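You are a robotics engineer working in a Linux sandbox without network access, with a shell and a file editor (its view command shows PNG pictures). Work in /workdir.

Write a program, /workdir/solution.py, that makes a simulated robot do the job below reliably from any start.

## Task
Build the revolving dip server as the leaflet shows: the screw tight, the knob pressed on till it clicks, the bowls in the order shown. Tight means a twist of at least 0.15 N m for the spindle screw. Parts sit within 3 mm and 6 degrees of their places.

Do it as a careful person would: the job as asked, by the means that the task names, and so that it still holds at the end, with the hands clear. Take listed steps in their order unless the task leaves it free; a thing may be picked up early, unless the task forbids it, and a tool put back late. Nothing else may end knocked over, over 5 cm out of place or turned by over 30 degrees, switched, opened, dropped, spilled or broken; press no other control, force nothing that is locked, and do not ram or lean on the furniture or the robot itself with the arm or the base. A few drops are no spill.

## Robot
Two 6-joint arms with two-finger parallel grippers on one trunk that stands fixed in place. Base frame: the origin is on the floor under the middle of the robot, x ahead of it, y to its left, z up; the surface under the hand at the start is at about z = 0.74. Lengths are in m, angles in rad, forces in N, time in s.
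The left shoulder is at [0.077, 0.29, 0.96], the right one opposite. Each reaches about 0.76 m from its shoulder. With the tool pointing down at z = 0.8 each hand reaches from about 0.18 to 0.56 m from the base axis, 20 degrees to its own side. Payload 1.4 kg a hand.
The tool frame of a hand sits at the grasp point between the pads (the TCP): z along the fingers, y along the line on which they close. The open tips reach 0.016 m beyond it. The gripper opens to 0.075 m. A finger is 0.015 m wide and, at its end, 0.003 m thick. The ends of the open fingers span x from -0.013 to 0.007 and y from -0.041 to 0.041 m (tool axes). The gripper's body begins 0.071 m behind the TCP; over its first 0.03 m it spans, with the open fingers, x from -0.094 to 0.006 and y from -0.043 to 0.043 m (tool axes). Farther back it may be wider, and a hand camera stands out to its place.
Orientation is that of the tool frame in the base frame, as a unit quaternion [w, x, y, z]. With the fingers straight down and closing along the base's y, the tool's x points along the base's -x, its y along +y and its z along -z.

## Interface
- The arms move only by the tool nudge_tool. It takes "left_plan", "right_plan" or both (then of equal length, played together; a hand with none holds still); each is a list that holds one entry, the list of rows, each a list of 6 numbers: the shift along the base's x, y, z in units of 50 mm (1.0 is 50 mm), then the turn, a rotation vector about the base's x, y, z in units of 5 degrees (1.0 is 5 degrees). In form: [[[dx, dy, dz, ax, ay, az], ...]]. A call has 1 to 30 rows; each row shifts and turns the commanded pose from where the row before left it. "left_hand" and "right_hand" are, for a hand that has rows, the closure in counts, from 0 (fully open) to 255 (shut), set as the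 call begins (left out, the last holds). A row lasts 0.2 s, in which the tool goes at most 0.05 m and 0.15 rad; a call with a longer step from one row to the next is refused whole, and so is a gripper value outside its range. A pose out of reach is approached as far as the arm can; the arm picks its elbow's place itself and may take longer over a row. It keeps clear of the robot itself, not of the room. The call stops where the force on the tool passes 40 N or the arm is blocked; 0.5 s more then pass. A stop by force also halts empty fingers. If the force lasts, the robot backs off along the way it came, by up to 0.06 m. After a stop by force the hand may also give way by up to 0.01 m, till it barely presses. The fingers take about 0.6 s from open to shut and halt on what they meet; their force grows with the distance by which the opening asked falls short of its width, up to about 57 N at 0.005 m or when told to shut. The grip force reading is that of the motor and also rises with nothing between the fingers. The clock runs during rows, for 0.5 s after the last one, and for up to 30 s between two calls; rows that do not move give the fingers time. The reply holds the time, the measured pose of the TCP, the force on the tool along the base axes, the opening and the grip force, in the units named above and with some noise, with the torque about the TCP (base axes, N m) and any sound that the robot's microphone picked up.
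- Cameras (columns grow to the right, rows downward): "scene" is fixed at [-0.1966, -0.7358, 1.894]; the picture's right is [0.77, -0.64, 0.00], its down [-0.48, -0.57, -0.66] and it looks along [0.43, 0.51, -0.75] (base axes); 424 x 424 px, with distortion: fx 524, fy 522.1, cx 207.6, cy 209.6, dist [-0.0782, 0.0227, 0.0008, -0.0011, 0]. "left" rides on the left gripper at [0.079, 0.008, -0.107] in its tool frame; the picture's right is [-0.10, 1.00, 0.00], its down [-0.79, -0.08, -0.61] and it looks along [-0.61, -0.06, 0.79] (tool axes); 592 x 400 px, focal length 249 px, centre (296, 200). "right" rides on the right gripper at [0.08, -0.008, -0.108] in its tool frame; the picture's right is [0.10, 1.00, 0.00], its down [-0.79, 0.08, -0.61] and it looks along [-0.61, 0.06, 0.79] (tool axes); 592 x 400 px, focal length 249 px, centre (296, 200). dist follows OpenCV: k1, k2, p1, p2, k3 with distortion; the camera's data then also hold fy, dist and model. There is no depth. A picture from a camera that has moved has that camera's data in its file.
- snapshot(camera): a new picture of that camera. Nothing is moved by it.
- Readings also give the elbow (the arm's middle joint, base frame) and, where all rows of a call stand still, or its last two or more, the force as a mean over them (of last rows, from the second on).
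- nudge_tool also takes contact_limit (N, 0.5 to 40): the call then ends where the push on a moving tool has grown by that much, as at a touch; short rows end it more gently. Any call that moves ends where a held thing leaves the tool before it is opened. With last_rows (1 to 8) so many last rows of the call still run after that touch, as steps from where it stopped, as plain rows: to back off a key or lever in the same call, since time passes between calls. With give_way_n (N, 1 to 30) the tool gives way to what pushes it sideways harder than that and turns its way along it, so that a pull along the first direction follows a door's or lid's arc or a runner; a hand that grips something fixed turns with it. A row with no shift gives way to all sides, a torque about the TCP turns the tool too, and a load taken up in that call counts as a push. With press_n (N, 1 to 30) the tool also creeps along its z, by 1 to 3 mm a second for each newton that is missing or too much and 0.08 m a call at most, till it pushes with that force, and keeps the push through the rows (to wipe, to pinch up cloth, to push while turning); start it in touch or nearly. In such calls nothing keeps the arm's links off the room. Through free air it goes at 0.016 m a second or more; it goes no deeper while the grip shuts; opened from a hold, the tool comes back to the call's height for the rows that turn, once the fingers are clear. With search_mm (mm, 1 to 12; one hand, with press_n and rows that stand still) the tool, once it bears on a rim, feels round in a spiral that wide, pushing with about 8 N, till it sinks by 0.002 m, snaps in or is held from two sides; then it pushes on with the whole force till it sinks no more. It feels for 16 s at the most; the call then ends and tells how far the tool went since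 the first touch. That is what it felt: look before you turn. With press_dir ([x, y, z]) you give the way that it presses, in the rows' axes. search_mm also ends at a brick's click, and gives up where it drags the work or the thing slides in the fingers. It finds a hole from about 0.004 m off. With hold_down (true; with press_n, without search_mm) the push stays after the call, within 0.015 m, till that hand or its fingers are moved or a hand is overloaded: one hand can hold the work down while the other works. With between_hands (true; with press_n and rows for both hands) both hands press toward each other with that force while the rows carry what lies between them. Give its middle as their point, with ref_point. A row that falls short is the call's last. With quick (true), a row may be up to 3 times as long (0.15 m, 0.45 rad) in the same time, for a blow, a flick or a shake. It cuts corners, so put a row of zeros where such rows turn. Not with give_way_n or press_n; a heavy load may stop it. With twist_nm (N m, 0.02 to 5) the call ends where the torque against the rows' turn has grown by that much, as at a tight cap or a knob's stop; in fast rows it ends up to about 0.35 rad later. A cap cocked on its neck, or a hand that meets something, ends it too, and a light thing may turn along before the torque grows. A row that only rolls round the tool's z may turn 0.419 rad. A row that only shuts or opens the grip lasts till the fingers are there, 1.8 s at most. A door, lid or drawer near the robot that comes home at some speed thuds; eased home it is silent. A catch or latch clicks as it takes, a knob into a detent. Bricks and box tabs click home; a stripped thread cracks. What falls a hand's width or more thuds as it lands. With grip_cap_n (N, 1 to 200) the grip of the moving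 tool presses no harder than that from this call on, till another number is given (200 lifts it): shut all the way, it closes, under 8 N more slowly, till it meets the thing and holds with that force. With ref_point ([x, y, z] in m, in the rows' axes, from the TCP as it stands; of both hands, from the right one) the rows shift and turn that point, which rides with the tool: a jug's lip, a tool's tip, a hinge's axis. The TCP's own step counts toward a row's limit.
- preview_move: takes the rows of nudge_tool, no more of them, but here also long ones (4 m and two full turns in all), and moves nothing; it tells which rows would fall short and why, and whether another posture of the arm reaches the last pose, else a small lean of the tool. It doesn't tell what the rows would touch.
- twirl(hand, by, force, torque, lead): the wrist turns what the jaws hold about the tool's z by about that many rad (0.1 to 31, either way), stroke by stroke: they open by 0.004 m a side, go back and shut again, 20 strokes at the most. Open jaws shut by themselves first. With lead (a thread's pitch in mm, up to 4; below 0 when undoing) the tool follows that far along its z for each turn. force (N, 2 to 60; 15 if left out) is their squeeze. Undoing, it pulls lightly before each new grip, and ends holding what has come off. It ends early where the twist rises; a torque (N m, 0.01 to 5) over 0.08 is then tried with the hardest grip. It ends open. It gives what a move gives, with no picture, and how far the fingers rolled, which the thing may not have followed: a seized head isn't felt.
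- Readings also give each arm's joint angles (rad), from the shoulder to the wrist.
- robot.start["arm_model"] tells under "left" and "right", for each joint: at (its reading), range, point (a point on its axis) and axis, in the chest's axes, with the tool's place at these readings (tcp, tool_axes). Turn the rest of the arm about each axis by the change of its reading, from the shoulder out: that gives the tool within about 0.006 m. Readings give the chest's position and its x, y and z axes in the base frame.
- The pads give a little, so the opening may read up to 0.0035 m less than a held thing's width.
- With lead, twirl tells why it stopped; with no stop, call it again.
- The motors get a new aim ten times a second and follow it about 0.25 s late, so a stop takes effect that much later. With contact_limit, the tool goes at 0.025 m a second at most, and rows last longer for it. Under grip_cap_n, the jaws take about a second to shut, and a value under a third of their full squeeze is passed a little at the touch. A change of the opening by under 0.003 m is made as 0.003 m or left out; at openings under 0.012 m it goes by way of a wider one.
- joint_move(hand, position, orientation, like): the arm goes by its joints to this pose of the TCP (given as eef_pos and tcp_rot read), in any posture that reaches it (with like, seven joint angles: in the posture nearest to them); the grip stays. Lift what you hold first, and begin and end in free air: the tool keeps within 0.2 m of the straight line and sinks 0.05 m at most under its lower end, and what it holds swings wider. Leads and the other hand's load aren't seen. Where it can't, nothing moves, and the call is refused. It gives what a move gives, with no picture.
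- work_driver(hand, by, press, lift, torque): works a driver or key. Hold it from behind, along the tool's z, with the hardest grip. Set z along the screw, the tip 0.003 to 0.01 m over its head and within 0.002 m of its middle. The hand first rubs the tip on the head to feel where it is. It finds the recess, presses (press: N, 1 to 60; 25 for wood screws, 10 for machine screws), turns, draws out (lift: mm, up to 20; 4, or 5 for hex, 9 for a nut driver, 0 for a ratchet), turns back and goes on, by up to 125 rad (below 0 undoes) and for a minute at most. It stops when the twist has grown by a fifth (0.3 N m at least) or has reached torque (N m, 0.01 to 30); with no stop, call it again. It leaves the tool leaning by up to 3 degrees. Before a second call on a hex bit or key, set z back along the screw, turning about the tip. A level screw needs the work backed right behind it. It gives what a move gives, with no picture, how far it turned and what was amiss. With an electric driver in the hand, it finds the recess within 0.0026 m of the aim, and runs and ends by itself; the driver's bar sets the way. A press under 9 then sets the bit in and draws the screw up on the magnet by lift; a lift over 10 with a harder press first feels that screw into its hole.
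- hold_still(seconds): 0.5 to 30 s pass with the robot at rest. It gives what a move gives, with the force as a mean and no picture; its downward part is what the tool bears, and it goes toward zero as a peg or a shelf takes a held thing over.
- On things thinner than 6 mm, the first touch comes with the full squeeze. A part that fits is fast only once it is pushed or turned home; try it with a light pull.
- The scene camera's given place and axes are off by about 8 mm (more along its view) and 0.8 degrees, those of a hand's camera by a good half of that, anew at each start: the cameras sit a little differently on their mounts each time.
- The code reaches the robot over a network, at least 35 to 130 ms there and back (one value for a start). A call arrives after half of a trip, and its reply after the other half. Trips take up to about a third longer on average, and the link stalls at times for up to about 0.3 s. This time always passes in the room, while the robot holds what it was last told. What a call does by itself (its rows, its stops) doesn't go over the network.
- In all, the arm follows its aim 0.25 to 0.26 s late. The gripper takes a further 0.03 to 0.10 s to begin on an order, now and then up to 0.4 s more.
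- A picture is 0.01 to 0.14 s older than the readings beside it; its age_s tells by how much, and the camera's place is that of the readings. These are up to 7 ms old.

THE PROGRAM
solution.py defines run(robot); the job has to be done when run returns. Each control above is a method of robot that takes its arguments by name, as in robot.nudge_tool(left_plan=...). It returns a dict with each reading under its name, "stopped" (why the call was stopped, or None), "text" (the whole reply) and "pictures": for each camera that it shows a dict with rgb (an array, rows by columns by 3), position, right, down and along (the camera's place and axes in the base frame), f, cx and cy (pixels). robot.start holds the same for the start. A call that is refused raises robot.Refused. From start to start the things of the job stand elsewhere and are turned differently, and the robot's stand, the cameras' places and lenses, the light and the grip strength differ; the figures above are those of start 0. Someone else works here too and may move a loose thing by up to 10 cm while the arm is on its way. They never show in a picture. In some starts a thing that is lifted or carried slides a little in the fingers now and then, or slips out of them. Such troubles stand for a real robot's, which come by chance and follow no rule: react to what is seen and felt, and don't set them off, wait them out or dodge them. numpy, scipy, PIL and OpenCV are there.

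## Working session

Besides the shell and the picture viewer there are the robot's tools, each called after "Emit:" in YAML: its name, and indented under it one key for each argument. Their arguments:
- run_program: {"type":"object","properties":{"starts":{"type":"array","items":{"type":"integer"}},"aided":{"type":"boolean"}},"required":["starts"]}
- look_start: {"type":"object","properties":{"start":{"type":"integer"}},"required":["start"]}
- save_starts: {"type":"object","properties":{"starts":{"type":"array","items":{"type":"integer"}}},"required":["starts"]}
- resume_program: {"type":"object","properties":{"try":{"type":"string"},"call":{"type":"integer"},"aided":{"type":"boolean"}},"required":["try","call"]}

Start 0 reads:
t: 0.0
left_eef_pos: [0.3078, 0.1258, 0.9647]
left_tcp_rot: [-0.002, 0.001, 1.0, -0.002]
left_force: [-0.7, -0.9, -0.4]
left_wrist_torque: [0.01, -0.01, 0.02]
left_grip_width: 0.075
left_finger_force: 0.3
left_joint angles: [0.536, 0.26, 0.0, 1.592, 1.292, 1.566, 0.532]
left_elbow: [0.136, 0.2549, 1.215]
right_eef_pos: [0.3082, -0.1277, 0.9651]
right_tcp_rot: [0.003, -0.001, 1.0, 0.007]
right_force: [1.4, 0.3, -0.4]
right_wrist_torque: [-0.01, 0.02, 0.02]
right_grip_width: 0.075
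right_finger_force: 0.0
right_joint angles: [0.529, 0.244, 0.0, 1.607, 1.276, 1.562, 0.527]
right_elbow: [0.1331, -0.2579, 1.2161]
chest position: [0.0001, 0.0001, 0.9599]
chest axes: [[1.0, 0.0004, 0.0], [-0.0004, 1.0, 0.0], [0.0, 0.0, 1.0]]
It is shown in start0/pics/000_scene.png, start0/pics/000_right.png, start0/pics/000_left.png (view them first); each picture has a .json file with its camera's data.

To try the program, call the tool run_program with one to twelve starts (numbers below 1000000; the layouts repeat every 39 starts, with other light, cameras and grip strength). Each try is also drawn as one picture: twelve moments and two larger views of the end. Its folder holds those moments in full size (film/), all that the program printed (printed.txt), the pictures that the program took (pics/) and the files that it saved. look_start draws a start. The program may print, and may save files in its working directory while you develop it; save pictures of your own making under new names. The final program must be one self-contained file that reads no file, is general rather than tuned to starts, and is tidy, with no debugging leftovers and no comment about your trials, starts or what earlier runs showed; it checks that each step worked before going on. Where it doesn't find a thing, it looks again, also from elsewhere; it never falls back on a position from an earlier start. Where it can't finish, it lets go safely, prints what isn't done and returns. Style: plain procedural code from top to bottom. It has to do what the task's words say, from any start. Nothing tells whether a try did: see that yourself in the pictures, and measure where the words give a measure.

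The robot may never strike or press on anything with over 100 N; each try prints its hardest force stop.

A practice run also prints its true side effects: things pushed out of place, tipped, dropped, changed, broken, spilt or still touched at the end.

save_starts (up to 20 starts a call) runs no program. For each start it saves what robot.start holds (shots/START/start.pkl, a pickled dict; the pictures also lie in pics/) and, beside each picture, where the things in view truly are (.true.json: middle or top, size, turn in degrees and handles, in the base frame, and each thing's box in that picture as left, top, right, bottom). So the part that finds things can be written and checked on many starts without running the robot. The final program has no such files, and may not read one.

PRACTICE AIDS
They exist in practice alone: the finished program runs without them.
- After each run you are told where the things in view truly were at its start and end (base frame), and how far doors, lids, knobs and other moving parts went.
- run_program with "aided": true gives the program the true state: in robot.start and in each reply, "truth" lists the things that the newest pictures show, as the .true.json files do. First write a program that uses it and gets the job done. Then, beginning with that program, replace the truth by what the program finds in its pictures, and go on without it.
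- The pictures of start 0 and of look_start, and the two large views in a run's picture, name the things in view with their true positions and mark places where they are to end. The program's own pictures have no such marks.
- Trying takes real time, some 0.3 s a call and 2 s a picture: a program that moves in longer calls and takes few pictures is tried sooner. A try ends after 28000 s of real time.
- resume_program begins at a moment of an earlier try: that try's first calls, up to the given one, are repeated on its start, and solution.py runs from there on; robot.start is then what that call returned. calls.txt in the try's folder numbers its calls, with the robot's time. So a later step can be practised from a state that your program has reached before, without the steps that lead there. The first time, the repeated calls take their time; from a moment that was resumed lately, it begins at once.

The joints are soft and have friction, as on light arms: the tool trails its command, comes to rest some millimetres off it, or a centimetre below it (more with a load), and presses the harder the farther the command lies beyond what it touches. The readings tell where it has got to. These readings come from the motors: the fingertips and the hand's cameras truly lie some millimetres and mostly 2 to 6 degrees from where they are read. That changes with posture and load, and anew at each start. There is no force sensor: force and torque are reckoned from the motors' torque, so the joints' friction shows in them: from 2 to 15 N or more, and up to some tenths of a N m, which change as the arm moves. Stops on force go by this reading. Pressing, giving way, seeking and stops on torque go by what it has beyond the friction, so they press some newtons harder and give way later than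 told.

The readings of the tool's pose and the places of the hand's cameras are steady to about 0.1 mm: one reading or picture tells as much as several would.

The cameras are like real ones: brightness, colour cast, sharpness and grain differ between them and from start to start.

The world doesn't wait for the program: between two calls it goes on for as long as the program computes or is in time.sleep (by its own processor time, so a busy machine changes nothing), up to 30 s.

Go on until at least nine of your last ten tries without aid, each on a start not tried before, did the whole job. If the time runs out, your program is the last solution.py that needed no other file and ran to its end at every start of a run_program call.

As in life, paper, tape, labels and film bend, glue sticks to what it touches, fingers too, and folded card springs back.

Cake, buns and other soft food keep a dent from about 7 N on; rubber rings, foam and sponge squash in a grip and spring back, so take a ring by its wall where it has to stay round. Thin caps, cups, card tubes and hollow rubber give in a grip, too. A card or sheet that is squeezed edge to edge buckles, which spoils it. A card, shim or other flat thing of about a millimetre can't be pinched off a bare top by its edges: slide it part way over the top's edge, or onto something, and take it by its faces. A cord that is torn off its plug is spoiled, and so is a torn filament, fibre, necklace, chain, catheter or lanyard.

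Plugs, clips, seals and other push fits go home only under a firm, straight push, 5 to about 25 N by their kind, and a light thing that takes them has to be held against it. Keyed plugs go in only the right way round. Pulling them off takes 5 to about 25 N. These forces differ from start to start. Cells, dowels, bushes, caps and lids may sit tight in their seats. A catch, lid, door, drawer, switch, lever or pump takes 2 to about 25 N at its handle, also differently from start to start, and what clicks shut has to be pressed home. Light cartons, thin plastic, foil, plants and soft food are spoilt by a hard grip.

```bash
cd /workdir; ls -laR . | head -50; cat start0/pics/*.json; nproc; free -g; python3 -c "import cv2, scipy, numpy; print(cv2.__version__, scipy.__version__, numpy.__version__)"; pip list 2>/dev/null
```

```text
.:
total 16
drwxr-xr-x  4 agent agent 4096 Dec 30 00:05 .
drwxr-xr-x 22 root  root  4096 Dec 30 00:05 ..
drwxr-xr-x  2 agent agent 4096 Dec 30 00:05 pics
drwxr-xr-x  3 agent agent 4096 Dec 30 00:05 start0

./pics:
total 8
drwxr-xr-x 2 agent agent 4096 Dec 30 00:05 .
drwxr-xr-x 4 agent agent 4096 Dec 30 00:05 ..

./start0:
total 12
drwxr-xr-x 3 agent agent 4096 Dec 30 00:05 .
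drwxr-xr-x 4 agent agent 4096 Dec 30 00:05 ..
drwxr-xr-x 2 agent agent 4096 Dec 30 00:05 pics

./start0/pics:
total 1012
drwxr-xr-x 2 agent agent   4096 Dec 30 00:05 .
drwxr-xr-x 3 agent agent   4096 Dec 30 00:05 ..
-rw-r--r-- 1 agent agent    199 Jan  1  1970 000_left.json
-rw-r--r-- 1 agent agent 341225 Jan  1  1970 000_left.png
-rw-r--r-- 1 agent agent    199 Jan  1  1970 000_right.json
-rw-r--r-- 1 agent agent 345584 Jan  1  1970 000_right.png
-rw-r--r-- 1 agent agent    278 Jan  1  1970 000_scene.json
-rw-r--r-- 1 agent agent 321538 Jan  1  1970 000_scene.png
{"position": [0.2286, 0.135, 1.0728], "right": [0.0977, 0.9952, -0.0055], "down": [0.7892, -0.0741, 0.6097], "along": [0.6064, -0.0638, -0.7927], "f": 248.6, "cx": 296.0, "cy": 200.0, "age_s": 0.056}{"position": [0.2274, -0.1373, 1.0721], "right": [-0.1019, 0.9947, 0.0128], "down": [0.7827, 0.0722, 0.6183], "along": [0.6141, 0.0731, -0.7858], "f": 248.6, "cx": 296.0, "cy": 200.0, "age_s": 0.044}{"position": [-0.1966, -0.7358, 1.894], "right": [0.7662, -0.6426, 0.0], "down": [-0.4819, -0.5746, -0.6616], "along": [0.4251, 0.5069, -0.7499], "f": 524.0, "cx": 207.6, "cy": 209.6, "fy": 522.1, "dist": [-0.0782, 0.0227, 0.0008, -0.0011, 0], "model": "radial", "age_s": 0.035}2
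               total        used        free      shared  buff/cache   available
Mem:               3           0           3           0           0           3
Swap:              0           0           0
4.12.0 1.16.1 2.3.5
```

View /workdir/start0/pics/000_scene.png

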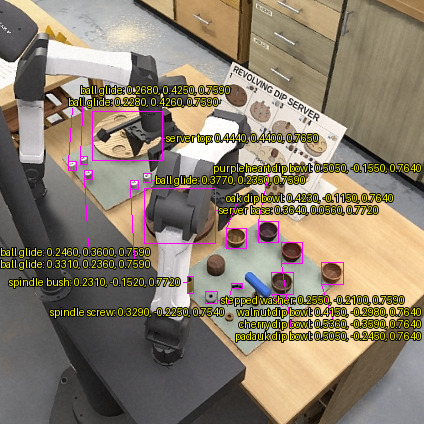

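View /workdir/start0/pics/000_right.png

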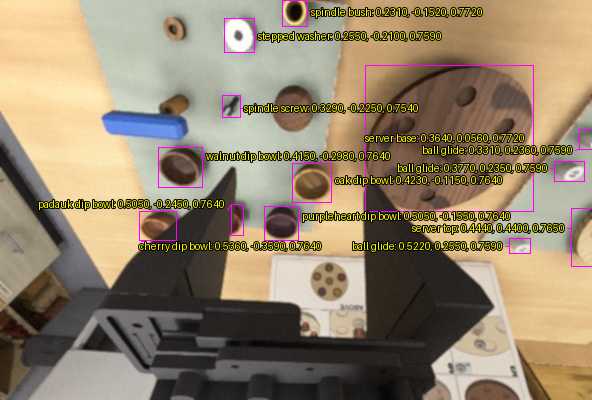

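View /workdir/start0/pics/000_left.png

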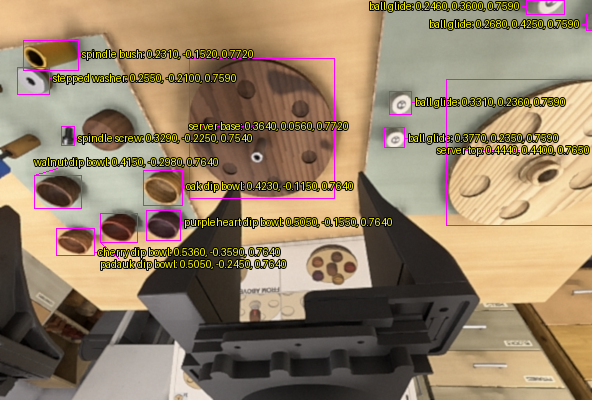

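Emit:
save_starts:
  starts: [0,1,2,3,4,5,6,7,8,9,10,11,12,13,14,15,16,17,18,19]

```text
shots/0: start.pkl, pics/000_scene.true.json, pics/000_right.true.json, pics/000_left.true.json
shots/1: start.pkl, pics/000_scene.true.json, pics/000_right.true.json, pics/000_left.true.json
shots/2: start.pkl, pics/000_scene.true.json, pics/000_right.true.json, pics/000_left.true.json
shots/3: start.pkl, pics/000_scene.true.json, pics/000_right.true.json, pics/000_left.true.json
shots/4: start.pkl, pics/000_scene.true.json, pics/000_right.true.json, pics/000_left.true.json
shots/5: start.pkl, pics/000_scene.true.json, pics/000_right.true.json, pics/000_left.true.json
shots/6: start.pkl, pics/000_scene.true.json, pics/000_right.true.json, pics/000_left.true.json
shots/7: start.pkl, pics/000_scene.true.json, pics/000_right.true.json, pics/000_left.true.json
shots/8: start.pkl, pics/000_scene.true.json, pics/000_right.true.json, pics/000_left.true.json
shots/9: start.pkl, pics/000_scene.true.json, pics/000_right.true.json, pics/000_left.true.json
shots/10: start.pkl, pics/000_scene.true.json, pics/000_right.true.json, pics/000_left.true.json
shots/11: start.pkl, pics/000_scene.true.json, pics/000_right.true.json, pics/000_left.true.json
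shots/12: start.pkl, pics/000_scene.true.json, pics/000_right.true.json, pics/000_left.true.json
shots/13: start.pkl, pics/000_scene.true.json, pics/000_right.true.json, pics/000_left.true.json
shots/14: start.pkl, pics/000_scene.true.json, pics/000_right.true.json, pics/000_left.true.json
shots/15: start.pkl, pics/000_scene.true.json, pics/000_right.true.json, pics/000_left.true.json
shots/16: start.pkl, pics/000_scene.true.json, pics/000_right.true.json, pics/000_left.true.json
shots/17: start.pkl, pics/000_scene.true.json, pics/000_right.true.json, pics/000_left.true.json
shots/18: start.pkl, pics/000_scene.true.json, pics/000_right.true.json, pics/000_left.true.json
shots/19: start.pkl, pics/000_scene.true.json, pics/000_right.true.json, pics/000_left.true.json
```

Emit:
look_start:
  start: 1

```text
t: 0.0
left_eef_pos: [0.2979, 0.1488, 0.9645]
left_tcp_rot: [-0.003, -0.001, 1.0, -0.002]
left_force: [-0.1, 0.1, 0.1]
left_wrist_torque: [-0.02, 0.01, 0.01]
left_grip_width: 0.075
left_finger_force: 0.0
left_joint angles: [0.489, 0.187, 0.0, 1.682, 1.274, 1.566, 0.49]
left_elbow: [0.1209, 0.268, 1.2189]
right_eef_pos: [0.3044, -0.1357, 0.9647]
right_tcp_rot: [0.001, -0.002, 1.0, 0.003]
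right_force: [-0.9, -0.2, 0.5]
right_wrist_torque: [0.0, -0.01, 0.01]
right_grip_width: 0.075
right_finger_force: 0.1
right_joint angles: [0.515, 0.223, 0.0, 1.637, 1.276, 1.566, 0.513]
right_elbow: [0.1289, -0.261, 1.2171]
chest position: [0.0001, 0.0, 0.9601]
chest axes: [[1.0, 0.0004, 0.0], [-0.0004, 1.0, 0.0], [0.0, 0.0, 1.0]]
pictures: runs/002_start1/pics/000_scene.png, runs/002_start1/pics/000_right.png, runs/002_start1/pics/000_left.png
```

Emit:
save_starts:
  starts: [20,21,22,23,24,25,26,27,28,29,30,31,32,33,34,35,36,37,38]

```text
shots/20: start.pkl, pics/000_scene.true.json, pics/000_right.true.json, pics/000_left.true.json
shots/21: start.pkl, pics/000_scene.true.json, pics/000_right.true.json, pics/000_left.true.json
shots/22: start.pkl, pics/000_scene.true.json, pics/000_right.true.json, pics/000_left.true.json
shots/23: start.pkl, pics/000_scene.true.json, pics/000_right.true.json, pics/000_left.true.json
shots/24: start.pkl, pics/000_scene.true.json, pics/000_right.true.json, pics/000_left.true.json
shots/25: start.pkl, pics/000_scene.true.json, pics/000_right.true.json, pics/000_left.true.json
shots/26: start.pkl, pics/000_scene.true.json, pics/000_right.true.json, pics/000_left.true.json
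shots/27: start.pkl, pics/000_scene.true.json, pics/000_right.true.json, pics/000_left.true.json
shots/28: start.pkl, pics/000_scene.true.json, pics/000_right.true.json, pics/000_left.true.json
shots/29: start.pkl, pics/000_scene.true.json, pics/000_right.true.json, pics/000_left.true.json
shots/30: start.pkl, pics/000_scene.true.json, pics/000_right.true.json, pics/000_left.true.json
shots/31: start.pkl, pics/000_scene.true.json, pics/000_right.true.json, pics/000_left.true.json
shots/32: start.pkl, pics/000_scene.true.json, pics/000_right.true.json, pics/000_left.true.json
shots/33: start.pkl, pics/000_scene.true.json, pics/000_right.true.json, pics/000_left.true.json
shots/34: start.pkl, pics/000_scene.true.json, pics/000_right.true.json, pics/000_left.true.json
shots/35: start.pkl, pics/000_scene.true.json, pics/000_right.true.json, pics/000_left.true.json
shots/36: start.pkl, pics/000_scene.true.json, pics/000_right.true.json, pics/000_left.true.json
shots/37: start.pkl, pics/000_scene.true.json, pics/000_right.true.json, pics/000_left.true.json
shots/38: start.pkl, pics/000_scene.true.json, pics/000_right.true.json, pics/000_left.true.json
```

```bash
cd /workdir; ls shots/0 shots/0/pics; cat shots/0/pics/000_scene.true.json; echo; python3 -c "
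import pickle
d=pickle.load(open('shots/0/start.pkl','rb'))
for k,v in d.items():
    if k=='pictures':
        for c,p in v.items(): print(c,{a:(b if a!='rgb' else b.shape) for a,b in p.items()})
    else: print(k,':',v)
"
```

```text
shots/0:
pics
start.pkl

shots/0/pics:
000_left.json
000_left.png
000_left.true.json
000_right.json
000_right.png
000_right.true.json
000_scene.json
000_scene.png
000_scene.true.json
{"time_s": 0.0, "things": [{"name": "server base", "centre": [0.364, 0.056, 0.772], "size": [0.2, 0.2, 0.064], "yaw": 4.0, "tilt": 0, "foot_top_z": [0.74, 0.804], "box": [144, 188, 215, 243]}, {"name": "ball glide", "centre": [0.228, 0.426, 0.759], "size": [0.022, 0.021, 0.021], "yaw": 77.0, "tilt": 0, "foot_top_z": [0.749, 0.77], "box": [68, 161, 76, 170]}, {"name": "ball glide", "centre": [0.268, 0.425, 0.759], "size": [0.022, 0.021, 0.021], "yaw": -164.0, "tilt": 0, "foot_top_z": [0.749, 0.77], "box": [80, 156, 87, 164]}, {"name": "ball glide", "centre": [0.246, 0.36, 0.759], "size": [0.022, 0.021, 0.021], "yaw": -26.0, "tilt": 0, "foot_top_z": [0.749, 0.77], "box": [84, 170, 92, 179]}, {"name": "ball glide", "centre": [0.377, 0.235, 0.759], "size": [0.022, 0.021, 0.021], "yaw": -50.0, "tilt": 0, "foot_top_z": [0.749, 0.77], "box": [143, 173, 151, 182]}, {"name": "ball glide", "centre": [0.331, 0.236, 0.759], "size": [0.022, 0.021, 0.021], "yaw": 145.0, "tilt": 0, "foot_top_z": [0.749, 0.77], "box": [130, 180, 138, 189]}, {"name": "ball glide", "centre": [0.522, 0.255, 0.759], "size": [0.022, 0.021, 0.021], "yaw": 159.0, "tilt": 0, "foot_top_z": [0.749, 0.77]}, {"name": "spindle bush", "centre": [0.231, -0.152, 0.772], "size": [0.022, 0.021, 0.046], "yaw": -57.0, "tilt": 0, "foot_top_z": [0.749, 0.795], "box": [187, 276, 193, 293]}, {"name": "server top",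 "centre": [0.444, 0.44, 0.765], "size": [0.23, 0.23, 0.032], "yaw": 163.0, "tilt": 0, "foot_top_z": [0.749, 0.78], "box": [92, 111, 162, 160]}, {"name": "stepped washer", "centre": [0.255, -0.21, 0.759], "size": [0.03, 0.029, 0.009], "yaw": -90.0, "tilt": 0, "foot_top_z": [0.755, 0.764], "box": [205, 291, 217, 303]}, {"name": "walnut dip bowl", "centre": [0.415, -0.298, 0.764], "size": [0.054, 0.051, 0.03], "yaw": 118.0, "tilt": 0, "foot_top_z": [0.749, 0.779], "box": [271, 272, 293, 294]}, {"name": "cherry dip bowl", "centre": [0.536, -0.359, 0.764], "size": [0.054, 0.051, 0.03], "yaw": 16.0, "tilt": 0, "foot_top_z": [0.749, 0.779], "box": [321, 262, 343, 284]}, {"name": "purpleheart dip bowl", "centre": [0.505, -0.155, 0.764], "size": [0.054, 0.051, 0.03], "yaw": -90.0, "tilt": 0, "foot_top_z": [0.749, 0.779], "box": [258, 221, 278, 242]}, {"name": "oak dip bowl", "centre": [0.423, -0.115, 0.764], "size": [0.054, 0.051, 0.03], "yaw": -136.0, "tilt": 0, "foot_top_z": [0.749, 0.779], "box": [226, 228, 246, 248]}, {"name": "padauk dip bowl", "centre": [0.505, -0.245, 0.764], "size": [0.054, 0.051, 0.03], "yaw": -90.0, "tilt": 0, "foot_top_z": [0.749, 0.779], "box": [281, 242, 302, 263]}, {"name": "spindle screw", "centre": [0.329, -0.225, 0.754], "size": [0.013, 0.013, 0.026], "yaw": -161.0, "tilt": 79, "foot_top_z": [0.744, 0.765], "box": [231, 283, 242, 288]}]}
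stopped : None
text : t: 0.0
left_eef_pos: [0.3078, 0.1258, 0.9647]
left_tcp_rot: [-0.002, 0.001, 1.0, -0.002]
left_force: [-0.7, -0.9, -0.4]
left_wrist_torque: [0.01, -0.01, 0.02]
left_grip_width: 0.075
left_finger_force: 0.3
left_joint angles: [0.536, 0.26, 0.0, 1.592, 1.292, 1.566, 0.532]
left_elbow: [0.136, 0.2549, 1.215]
right_eef_pos: [0.3082, -0.1277, 0.9651]
right_tcp_rot: [0.003, -0.001, 1.0, 0.007]
right_force: [1.4, 0.3, -0.4]
right_wrist_torque: [-0.01, 0.02, 0.02]
right_grip_width: 0.075
right_finger_force: 0.0
right_joint angles: [0.529, 0.244, 0.0, 1.607, 1.276, 1.562, 0.527]
right_elbow: [0.1331, -0.2579, 1.2161]
chest position: [0.0001, 0.0001, 0.9599]
chest axes: [[1.0, 0.0004, 0.0], [-0.0004, 1.0, 0.0], [0.0, 0.0, 1.0]]
t : 0.0
left_eef_pos : [0.3078, 0.1258, 0.9647]
left_tcp_rot : [-0.002, 0.001, 1.0, -0.002]
left_force : [-0.7, -0.9, -0.4]
left_wrist_torque : [0.01, -0.01, 0.02]
left_grip_width : 0.075
left_finger_force : 0.3
left_joint angles : [0.536, 0.26, 0.0, 1.592, 1.292, 1.566, 0.532]
left_elbow : [0.136, 0.2549, 1.215]
right_eef_pos : [0.3082, -0.1277, 0.9651]
right_tcp_rot : [0.003, -0.001, 1.0, 0.007]
right_force : [1.4, 0.3, -0.4]
right_wrist_torque : [-0.01, 0.02, 0.02]
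right_grip_width : 0.075
right_finger_force : 0.0
right_joint angles : [0.529, 0.244, 0.0, 1.607, 1.276, 1.562, 0.527]
right_elbow : [0.1331, -0.2579, 1.2161]
chest position : [0.0001, 0.0001, 0.9599]
chest axes : [[1.0, 0.0004, 0.0], [-0.0004, 1.0, 0.0], [0.0, 0.0, 1.0]]
scene {'position': array([-0.1966, -0.7358,  1.894 ]), 'right': array([ 0.7662, -0.6426,  0.    ]), 'down': array([-0.4819, -0.5746, -0.6616]), 'along': array([ 0.4251,  0.5069, -0.7499]), 'f': 524.0, 'cx': 207.6, 'cy': 209.6, 'fy': 522.1, 'dist': array([-0.0782,  0.0227,  0.0008, -0.0011,  0.    ]), 'model': 'radial', 'age_s': 0.035, 'rgb': (424, 424, 3)}
right {'position': array([ 0.2274, -0.1373,  1.0721]), 'right': array([-0.1019,  0.9947,  0.0128]), 'down': array([0.7827, 0.0722, 0.6183]), 'along': array([ 0.6141,  0.0731, -0.7858]), 'f': 248.6, 'cx': 296.0, 'cy': 200.0, 'age_s': 0.044, 'rgb': (400, 592, 3)}
left {'position': array([0.2286, 0.135 , 1.0728]), 'right': array([ 0.0977,  0.9952, -0.0055]), 'down': array([ 0.7892, -0.0741,  0.6097]), 'along': array([ 0.6064, -0.0638, -0.7927]), 'f': 248.6, 'cx': 296.0, 'cy': 200.0, 'age_s': 0.056, 'rgb': (400, 592, 3)}
arm_model : {'left': {'at': [0.53512, 0.26058, 0.00017, 1.59122, 1.29067, 1.56521, 0.5325], 'range': [[-2.58309, 3.01942], [-1.53589, 2.05949], [0.0, 0.0], [0.03491, 3.05433], [-1.53589, 1.53589], [0.03491, 3.10669], [-2.05949, 2.05949]], 'point': [[0.06, 0.3, -0.0409], [0.0772, 0.2898, 0.0], [0.0772, 0.2898, 0.0], [0.1357, 0.2551, 0.2551], [0.3525, 0.1266, 0.2448], [0.3864, 0.1065, 0.1708], [0.3523, 0.1265, 0.1355]], 'axis': [[0.0, 0.0, -1.0], [0.5099, 0.8602, 0.0], [0.0, 0.0, 0.0], [0.5099, 0.8602, 0.0], [0.5099, 0.8602, 0.0], [0.8602, -0.5099, -0.0008], [0.0035, 0.0043, 1.0]], 'slides': [False, False, False, False, False, False, False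], 'tcp': [0.3079, 0.126, 0.0047], 'tool_axes': [[-1.0, 0.0025, 0.0035], [0.0025, 1.0, -0.0044], [-0.0035, -0.0043, -1.0]]}, 'right': {'at': [0.52831, 0.24522, 0.0, 1.6078, 1.27636, 1.56224, 0.52639], 'range': [[-2.58309, 3.01942], [-1.53589, 2.05949], [0.0, 0.0], [0.03491, 3.05433], [-1.53589, 1.53589], [0.03491, 3.10669], [-2.05949, 2.05949]], 'point': [[0.06, -0.3, -0.0409], [0.0773, -0.2899, 0.0], [0.0773, -0.2899, 0.0], [0.1326, -0.2576, 0.2561], [0.3502, -0.1305, 0.2455], [0.3852, -0.1102, 0.172], [0.3513, -0.1296, 0.1362]], 'axis': [[0.0, 0.0, 1.0], [-0.5041, 0.8636, 0.0], [0.0, 0.0, 0.0], [-0.5041, 0.8636, 0.0], [-0.5041, 0.8636, 0.0], [-0.8636, -0.5041, -0.0123], [0.0063, 0.0136, -0.9999]], 'slides': [False, False, False, False, False, False, False], 'tcp': [0.3081, -0.1279, 0.005], 'tool_axes': [[-1.0, -0.002, -0.0063], [-0.0021, 0.9999, 0.0136], [0.0063, 0.0136, -0.9999]]}}
```

View /workdir/runs/002_start1/pics/000_scene.png

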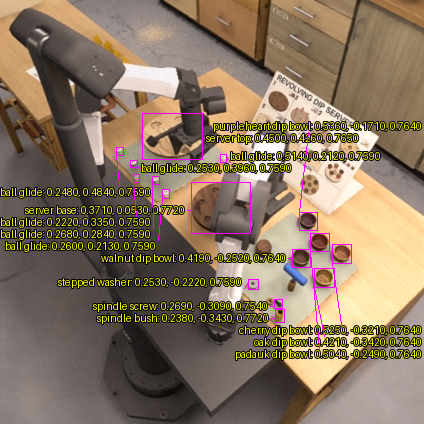

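```bash
cd /workdir; mkdir -p v; cat > up.py <<'E'
import sys,cv2
def up(src,dst,s=2,box=None):
    im=cv2.imread(src)
    if box: im=im[box[1]:box[3],box[0]:box[2]]
    cv2.imwrite(dst,cv2.resize(im,None,fx=s,fy=s,interpolation=cv2.INTER_CUBIC))
if __name__=='__main__':
    a=sys.argv
    up(a[1],a[2],float(a[3]) if len(a)>3 else 2,list(map(int,a[4:8])) if len(a)>4 else None)
E
python3 up.py shots/0/pics/000_scene.png v/a.png 3; python3 up.py shots/0/pics/000_right.png v/b.png 2.5; python3 up.py shots/0/pics/000_left.png v/c.png 2.5
```

```text
(no output)
```

View /workdir/v/a.png

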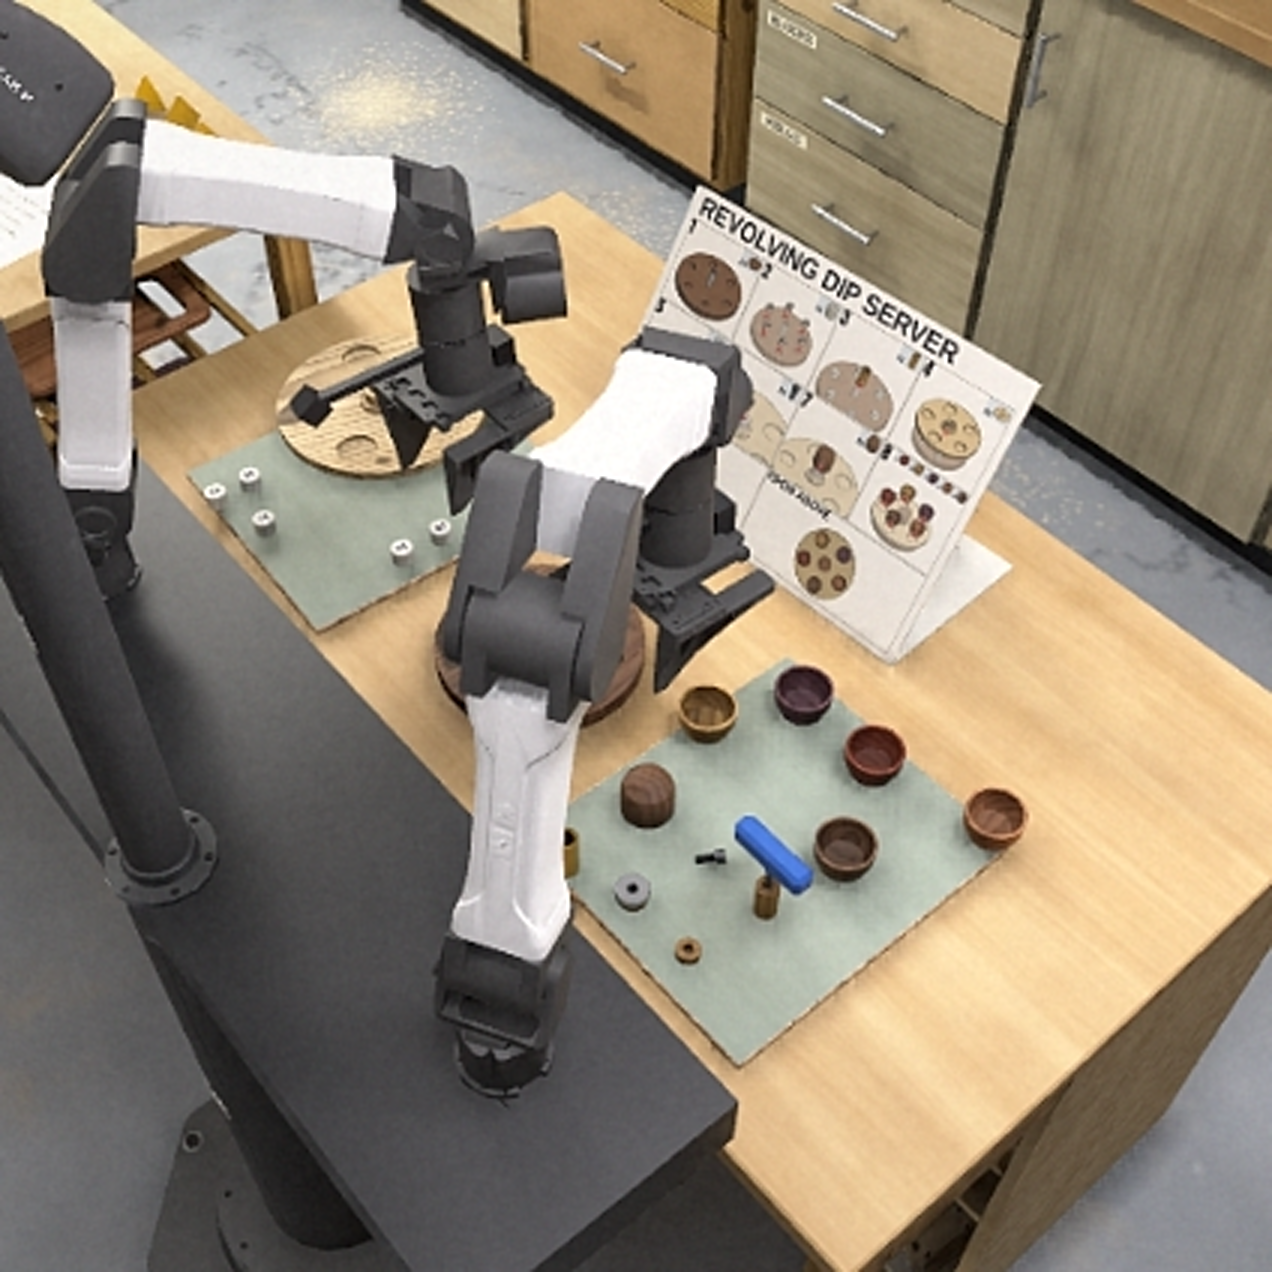

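View /workdir/v/b.png

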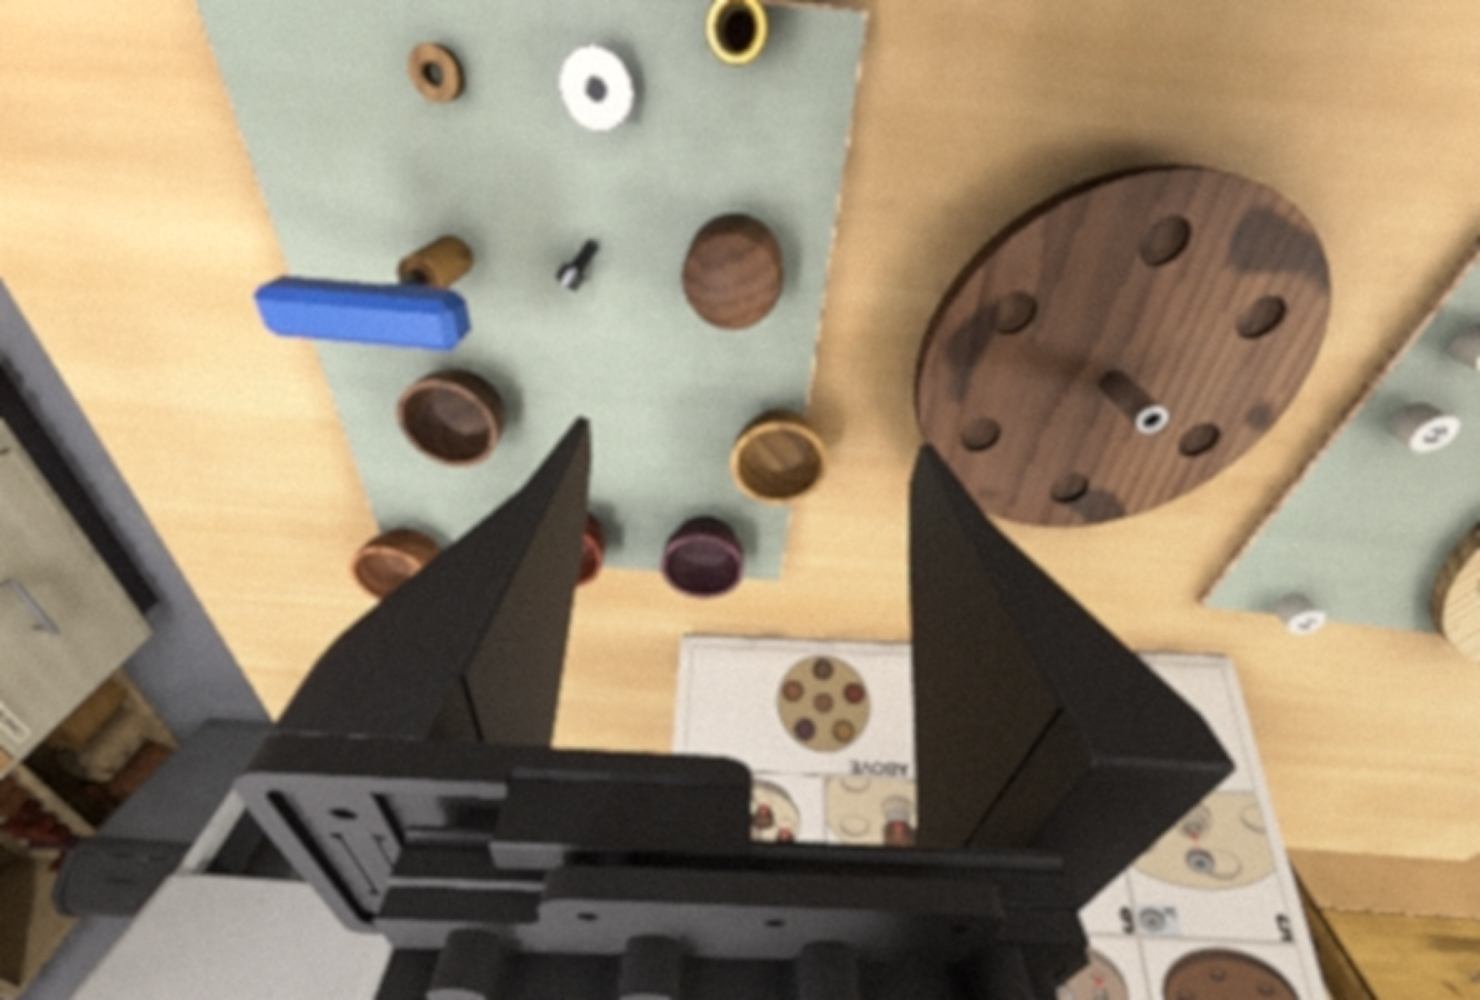

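View /workdir/v/c.png

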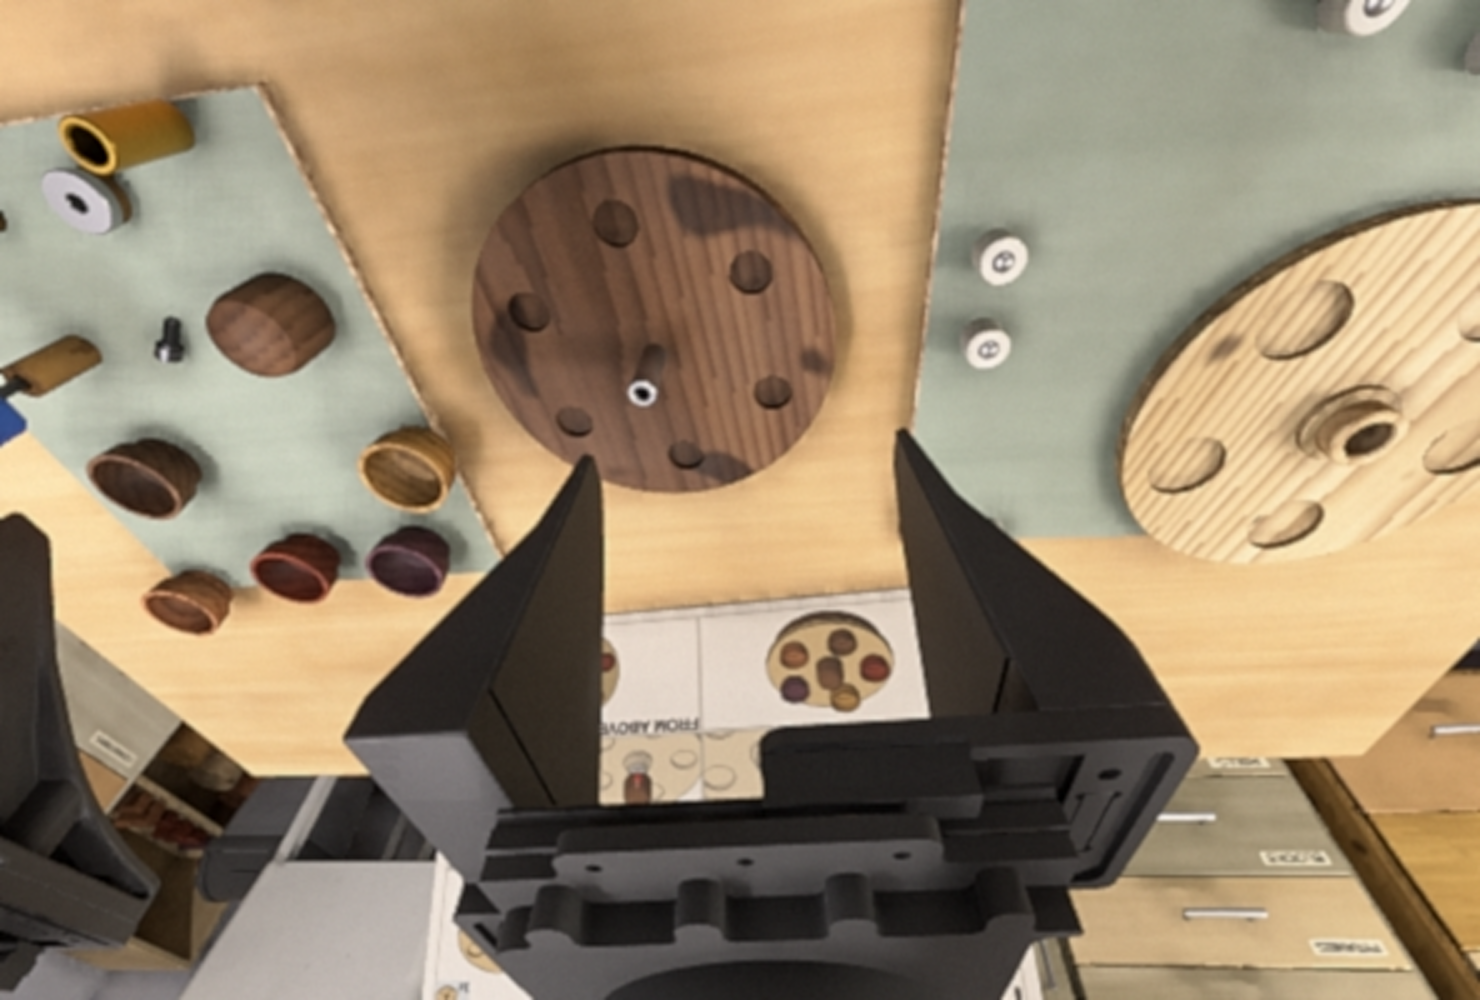

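```bash
cd /workdir; cat > survey.py <<'E'
import json,collections,numpy as np,pickle
D=collections.defaultdict(list)
for s in range(39):
    th={}
    for c in ['scene','left','right']:
        for t in json.load(open(f'shots/{s}/pics/000_{c}.true.json'))['things']:
            th[(t['name'],tuple(t['centre']))]=t
    for t in th.values(): D[t['name']].append((s,t))
    print(s,len(th),[(t['centre'],t['tilt'],t['yaw']) for t in th.values() if t['name']=='spindle screw'],[(t['name'],t['tilt']) for t in th.values() if t['tilt']>1 and t['name']!='spindle screw'])
for n,l in D.items():
    c=np.array([t['centre'] for s,t in l]); print(n,len(l),c.min(0),c.max(0),set(tuple(t['size']) for s,t in l),set(tuple(t['foot_top_z']) for s,t in l),set(k for s,t in l for k in t))
for s in range(39):
    d=pickle.load(open(f'shots/{s}/start.pkl','rb'))
    p=d['pictures']
    print(s,d['chest position'],d['left_eef_pos'],d['right_eef_pos'],p['scene']['position'],p['scene']['f'],p['left']['f'],p['right']['f'],p['scene']['rgb'].shape,p['left']['rgb'].shape)
E
python3 survey.py
```

```text
0 16 [([0.329, -0.225, 0.754], 79, -161.0)] []
1 16 [([0.269, -0.309, 0.754], 79, 143.0)] []
2 16 [([0.459, -0.19, 0.754], 79, -165.0)] []
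3 16 [([0.25, -0.284, 0.754], 79, -82.0)] []
4 16 [([0.39, -0.237, 0.754], 79, -114.0)] []
5 16 [([0.369, -0.124, 0.754], 79, -178.0)] []
6 16 [([0.31, -0.074, 0.754], 79, -107.0)] []
7 16 [([0.446, -0.375, 0.754], 79, -40.0)] []
8 16 [([0.318, -0.217, 0.754], 79, -139.0)] []
9 16 [([0.382, -0.276, 0.754], 79, 126.0)] []
10 16 [([0.453, -0.114, 0.754], 79, 102.0)] []
11 16 [([0.333, -0.197, 0.754], 79, -133.0)] []
12 16 [([0.386, -0.19, 0.754], 79, 110.0)] []
13 16 [([0.37, -0.371, 0.754], 79, -168.0)] [('ball glide', 90)]
14 16 [([0.418, -0.146, 0.754], 79, 54.0)] []
15 16 [([0.44, -0.126, 0.754], 79, 179.0)] []
16 16 [([0.472, -0.264, 0.754], 79, 52.0)] []
17 16 [([0.305, -0.28, 0.762], 0, -90.0)] [('spindle bush', 90)]
18 16 [([0.419, -0.112, 0.754], 79, 165.0)] []
19 16 [([0.369, -0.353, 0.754], 79, 163.0)] []
20 16 [([0.348, -0.349, 0.754], 79, 106.0)] []
21 16 [([0.438, -0.356, 0.754], 79, -89.0)] []
22 16 [([0.317, -0.34, 0.762], 0, -82.0)] []
23 16 [([0.492, -0.261, 0.754], 79, 112.0)] []
24 16 [([0.353, -0.426, 0.754], 79, -153.0)] [('ball glide', 90)]
25 16 [([0.44, -0.317, 0.754], 79, 136.0)] []
26 16 [([0.397, -0.248, 0.754], 79, -18.0)] []
27 16 [([0.425, -0.16, 0.754], 79, 68.0)] [('ball glide', 90)]
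28 16 [([0.482, -0.221, 0.754], 79, -143.0)] []
29 16 [([0.436, -0.281, 0.754], 79, 97.0)] []
30 16 [([0.442, -0.129, 0.754], 79, 165.0)] [('spindle bush', 90)]
31 16 [([0.517, -0.289, 0.754], 79, -44.0)] []
32 16 [([0.445, -0.278, 0.754], 79, -89.0)] [('ball glide', 90)]
33 16 [([0.335, -0.132, 0.754], 79, 118.0)] []
34 16 [([0.427, -0.423, 0.754], 79, -94.0)] []
35 16 [] []
36 16 [([0.47, -0.254, 0.754], 79, 177.0)] []
37 16 [([0.498, -0.231, 0.754], 79, 103.0)] []
38 16 [([0.499, -0.128, 0.754], 79, 33.0)] []
server base 39 [ 0.364 -0.059  0.772] [0.63  0.169 0.772] {(0.2, 0.2, 0.064)} {(0.74, 0.804)} {'name', 'box', 'yaw', 'size', 'centre', 'tilt', 'foot_top_z'}
ball glide 232 [0.196 0.11  0.751] [0.676 0.582 0.759] {(0.022, 0.021, 0.021)} {(0.736, 0.765), (0.74, 0.761), (0.749, 0.77)} {'name', 'box', 'yaw', 'size', 'centre', 'tilt', 'foot_top_z'}
spindle bush 39 [ 0.225 -0.467  0.75 ] [ 0.613 -0.04   0.772] {(0.022, 0.021, 0.046)} {(0.749, 0.795), (0.74, 0.761), (0.749, 0.796), (0.737, 0.764)} {'name', 'box', 'yaw', 'size', 'centre', 'tilt', 'foot_top_z'}
server top 39 [0.423 0.255 0.765] [0.631 0.566 0.765] {(0.23, 0.23, 0.032)} {(0.749, 0.78)} {'name', 'box', 'yaw', 'size', 'centre', 'tilt', 'foot_top_z'}
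stepped washer 39 [ 0.253 -0.319  0.759] [ 0.459 -0.11   0.759] {(0.03, 0.029, 0.009)} {(0.755, 0.764)} {'name', 'box', 'yaw', 'size', 'centre', 'tilt', 'foot_top_z'}
walnut dip bowl 39 [ 0.321 -0.362  0.764] [ 0.646 -0.114  0.764] {(0.054, 0.051, 0.03)} {(0.749, 0.779)} {'name', 'box', 'yaw', 'size', 'centre', 'tilt', 'foot_top_z'}
cherry dip bowl 39 [ 0.263 -0.477  0.764] [ 0.711 -0.052  0.764] {(0.054, 0.051, 0.03)} {(0.749, 0.779)} {'name', 'box', 'yaw', 'size', 'centre', 'tilt', 'foot_top_z'}
purpleheart dip bowl 39 [ 0.29  -0.374  0.764] [ 0.711 -0.045  0.764] {(0.054, 0.051, 0.03)} {(0.749, 0.779)} {'name', 'box', 'yaw', 'size', 'centre', 'tilt', 'foot_top_z'}
oak dip bowl 39 [ 0.222 -0.479  0.764] [ 0.588 -0.04   0.764] {(0.054, 0.051, 0.03)} {(0.749, 0.779)} {'name', 'box', 'yaw', 'size', 'centre', 'tilt', 'foot_top_z'}
padauk dip bowl 39 [ 0.464 -0.369  0.764] [ 0.705 -0.131  0.764] {(0.054, 0.051, 0.03)} {(0.749, 0.779)} {'name', 'box', 'yaw', 'size', 'centre', 'tilt', 'foot_top_z'}
spindle screw 38 [ 0.25  -0.426  0.754] [ 0.517 -0.074  0.762] {(0.013, 0.013, 0.026)} {(0.749, 0.775), (0.744, 0.765)} {'name', 'box', 'yaw', 'size', 'centre', 'tilt', 'foot_top_z'}
dome knob 2 [ 0.524 -0.256  0.77 ] [ 0.636 -0.125  0.77 ] {(0.048, 0.048, 0.043)} {(0.749, 0.792)} {'name', 'yaw', 'size', 'centre', 'tilt', 'foot_top_z'}
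blue tee hex key 1 [ 0.532 -0.297  0.797] [ 0.532 -0.297  0.797] {(0.076, 0.02, 0.096)} {(0.749, 0.845)} {'name', 'box', 'yaw', 'size', 'centre', 'tilt', 'foot_top_z'}
0 [0.0001, 0.0001, 0.9599] [0.3078, 0.1258, 0.9647] [0.3082, -0.1277, 0.9651] [-0.1966 -0.7358  1.894 ] 524.0 248.6 248.6 (424, 424, 3) (400, 592, 3)
1 [0.0001, 0.0, 0.9601] [0.2979, 0.1488, 0.9645] [0.3044, -0.1357, 0.9647] [-0.2383 -0.6118  1.9235] 455.1 248.6 248.6 (424, 424, 3) (400, 592, 3)
2 [-0.0, -0.0, 0.96] [0.2999, 0.146, 0.9645] [0.2709, -0.4504, 1.01] [0.3469 0.7081 1.562 ] 393.5 248.6 248.6 (424, 424, 3) (400, 592, 3)
3 [0.0, -0.0, 0.96] [0.2967, 0.1505, 1.0209] [0.3161, -0.1059, 0.9656] [0.0045 0.9071 1.5417] 421.8 248.6 248.6 (424, 424, 3) (400, 592, 3)
4 [-0.0, 0.0, 0.9599] [0.2788, 0.1863, 1.0057] [0.2788, -0.4407, 1.0134] [0.2461 0.2105 1.893 ] 393.4 248.6 248.6 (424, 424, 3) (400, 592, 3)
5 [0.0, 0.0001, 0.9602] [0.2504, 0.4811, 0.9633] [0.3073, -0.1255, 0.9864] [0.185  0.1677 1.825 ] 390.7 248.6 248.6 (424, 424, 3) (400, 592, 3)
6 [0.0, 0.0001, 0.96] [0.3031, 0.2531, 0.9643] [0.2706, -0.0437, 0.9643] [0.0027 0.9189 1.4821] 410.3 248.6 248.6 (424, 424, 3) (400, 592, 3)
7 [0.0, 0.0001, 0.96] [0.3121, 0.1155, 0.9652] [0.3251, -0.2234, 0.9646] [ 0.1221 -0.674   1.4788] 446.1 248.6 248.6 (424, 424, 3) (400, 592, 3)
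8 [0.0001, 0.0001, 0.9601] [0.2716, 0.4481, 0.9631] [0.3043, -0.1372, 0.9649] [-0.3917 -1.0161  1.2421] 524.0 248.6 248.6 (424, 424, 3) (400, 592, 3)
9 [-0.0001, -0.0, 0.96] [0.2966, 0.1551, 1.014] [0.2981, -0.1486, 1.0214] [0.1992 0.1303 1.8812] 375.9 248.6 248.6 (424, 424, 3) (400, 592, 3)
10 [0.0, 0.0, 0.9599] [0.3192, 0.237, 0.9892] [0.2848, -0.4296, 1.0105] [0.2429 0.3232 1.8457] 391.0 248.6 248.6 (424, 424, 3) (400, 592, 3)
11 [0.0001, 0.0, 0.9599] [0.2887, 0.1657, 1.0232] [0.2904, -0.4181, 0.9613] [0.1784 1.2397 1.5733] 524.0 248.6 248.6 (424, 424, 3) (400, 592, 3)
12 [0.0001, -0.0001, 0.9601] [0.294, 0.1564, 1.0049] [0.2774, -0.4381, 0.9631] [ 0.1513 -0.1398  1.859 ] 391.6 248.6 248.6 (424, 424, 3) (400, 592, 3)
13 [-0.0002, -0.0, 0.9601] [0.2743, 0.0144, 0.9657] [0.3226, -0.2262, 0.9869] [ 0.2211 -1.2948  1.1997] 517.6 248.6 248.6 (424, 424, 3) (400, 592, 3)
14 [-0.0001, -0.0001, 0.96] [0.3054, 0.2492, 1.0114] [0.2895, -0.423, 1.003] [-0.1805  1.2354  1.4714] 524.0 248.6 248.6 (424, 424, 3) (400, 592, 3)
15 [-0.0001, 0.0001, 0.9599] [0.3273, 0.224, 1.003] [0.2923, -0.4165, 0.9622] [0.2722 0.3093 1.9358] 385.3 248.6 248.6 (424, 424, 3) (400, 592, 3)
16 [0.0001, -0.0001, 0.9601] [0.3232, 0.0828, 0.9655] [0.253, -0.4754, 0.962] [0.2205 0.8241 1.4571] 420.2 248.6 248.6 (424, 424, 3) (400, 592, 3)
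17 [0.0001, 0.0001, 0.96] [0.3665, 0.2041, 0.9653] [0.3187, -0.0957, 0.9649] [0.0849 0.952  1.1337] 457.5 248.6 248.6 (424, 424, 3) (400, 592, 3)
18 [-0.0001, 0.0, 0.96] [0.3203, 0.2285, 0.964] [0.3204, -0.0921, 0.9655] [-0.1969  1.1181  1.3696] 524.0 248.6 248.6 (424, 424, 3) (400, 592, 3)
19 [0.0, 0.0001, 0.96] [0.2923, 0.4196, 0.962] [0.3015, -0.2546, 0.9645] [0.0999 0.0915 1.7952] 348.9 248.6 248.6 (424, 424, 3) (400, 592, 3)
20 [-0.0002, 0.0, 0.9602] [0.3139, 0.119, 0.964] [0.3219, -0.2273, 0.9636] [0.2949 0.6661 1.5758] 415.9 248.6 248.6 (424, 424, 3) (400, 592, 3)
21 [-0.0, 0.0001, 0.96] [0.2877, 0.4251, 0.9632] [0.3376, -0.2003, 0.9635] [-0.0238  0.4982  1.6759] 391.2 248.6 248.6 (424, 424, 3) (400, 592, 3)
22 [0.0, -0.0, 0.9602] [0.3098, 0.1201, 0.9934] [0.3495, -0.1825, 0.9634] [0.2801 0.9167 1.2441] 389.1 248.6 248.6 (424, 424, 3) (400, 592, 3)
23 [-0.0002, 0.0001, 0.96] [0.2555, 0.4719, 0.962] [0.267, -0.4531, 0.962] [ 0.4829 -0.9409  1.0691] 498.2 248.6 248.6 (424, 424, 3) (400, 592, 3)
24 [-0.0002, 0.0002, 0.9599] [0.266, 0.0588, 0.9648] [0.309, -0.2444, 0.9976] [0.1889 0.2952 1.8626] 408.5 248.6 248.6 (424, 424, 3) (400, 592, 3)
25 [-0.0001, -0.0002, 0.9599] [0.281, 0.4325, 0.9912] [0.3241, -0.2251, 0.9957] [ 0.1363 -0.3827  2.1355] 495.0 248.6 248.6 (424, 424, 3) (400, 592, 3)
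26 [-0.0001, 0.0001, 0.9599] [0.2859, 0.1767, 1.0046] [0.2863, -0.4258, 0.9617] [0.0816 0.8613 1.389 ] 436.3 248.6 248.6 (424, 424, 3) (400, 592, 3)
27 [-0.0, 0.0, 0.96] [0.3158, 0.2344, 0.9639] [0.2894, -0.4203, 0.9613] [-0.1214 -0.3273  1.6339] 472.7 248.6 248.6 (424, 424, 3) (400, 592, 3)
28 [-0.0002, -0.0002, 0.96] [0.3079, 0.1263, 0.996] [0.2666, -0.4605, 0.9611] [0.1264 1.0689 1.5892] 524.0 248.6 248.6 (424, 424, 3) (400, 592, 3)
29 [0.0001, 0.0, 0.9601] [0.2706, 0.4499, 0.962] [0.2527, -0.4754, 0.9613] [0.3766 1.0139 1.3064] 411.1 248.6 248.6 (424, 424, 3) (400, 592, 3)
30 [-0.0, 0.0001, 0.9601] [0.326, 0.2248, 0.9644] [0.2765, -0.442, 1.011] [0.1013 0.9362 1.1323] 421.6 248.6 248.6 (424, 424, 3) (400, 592, 3)
31 [0.0, 0.0, 0.96] [0.2983, 0.1494, 1.0116] [0.2702, -0.4563, 0.9982] [ 0.1273 -0.254   1.8486] 349.9 248.6 248.6 (424, 424, 3) (400, 592, 3)
32 [-0.0001, 0.0001, 0.96] [0.2641, 0.0677, 1.0099] [0.3249, -0.2227, 0.9646] [0.2414 0.4922 1.6781] 377.4 248.6 248.6 (424, 424, 3) (400, 592, 3)
33 [-0.0, -0.0001, 0.9602] [0.3141, 0.2397, 0.9638] [0.292, -0.4177, 0.9613] [ 0.0699 -0.2164  1.8167] 434.9 248.6 248.6 (424, 424, 3) (400, 592, 3)
34 [-0.0, -0.0001, 0.96] [0.2878, 0.4255, 0.9619] [0.3209, -0.2283, 0.9642] [ 0.2898 -0.3721  1.8189] 382.1 248.6 248.6 (424, 424, 3) (400, 592, 3)
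35 [0.0002, -0.0001, 0.9601] [0.2843, 0.4292, 0.9617] [0.236, -0.4924, 1.0189] [0.2422 0.0708 1.8772] 342.0 248.6 248.6 (424, 424, 3) (400, 592, 3)
36 [-0.0001, -0.0, 0.96] [0.2589, 0.4714, 1.0078] [0.2665, -0.4555, 1.0091] [0.0963 0.9305 1.9245] 513.3 248.6 248.6 (424, 424, 3) (400, 592, 3)
37 [0.0001, -0.0, 0.9599] [0.3131, 0.1164, 0.9667] [0.3508, -0.1822, 0.9649] [0.236  0.2742 1.8523] 389.4 248.6 248.6 (424, 424, 3) (400, 592, 3)
38 [0.0002, 0.0002, 0.9601] [0.2961, 0.154, 1.0203] [0.2834, -0.4333, 1.0184] [-0.0586  0.8129  1.4234] 394.1 248.6 248.6 (424, 424, 3) (400, 592, 3)
```

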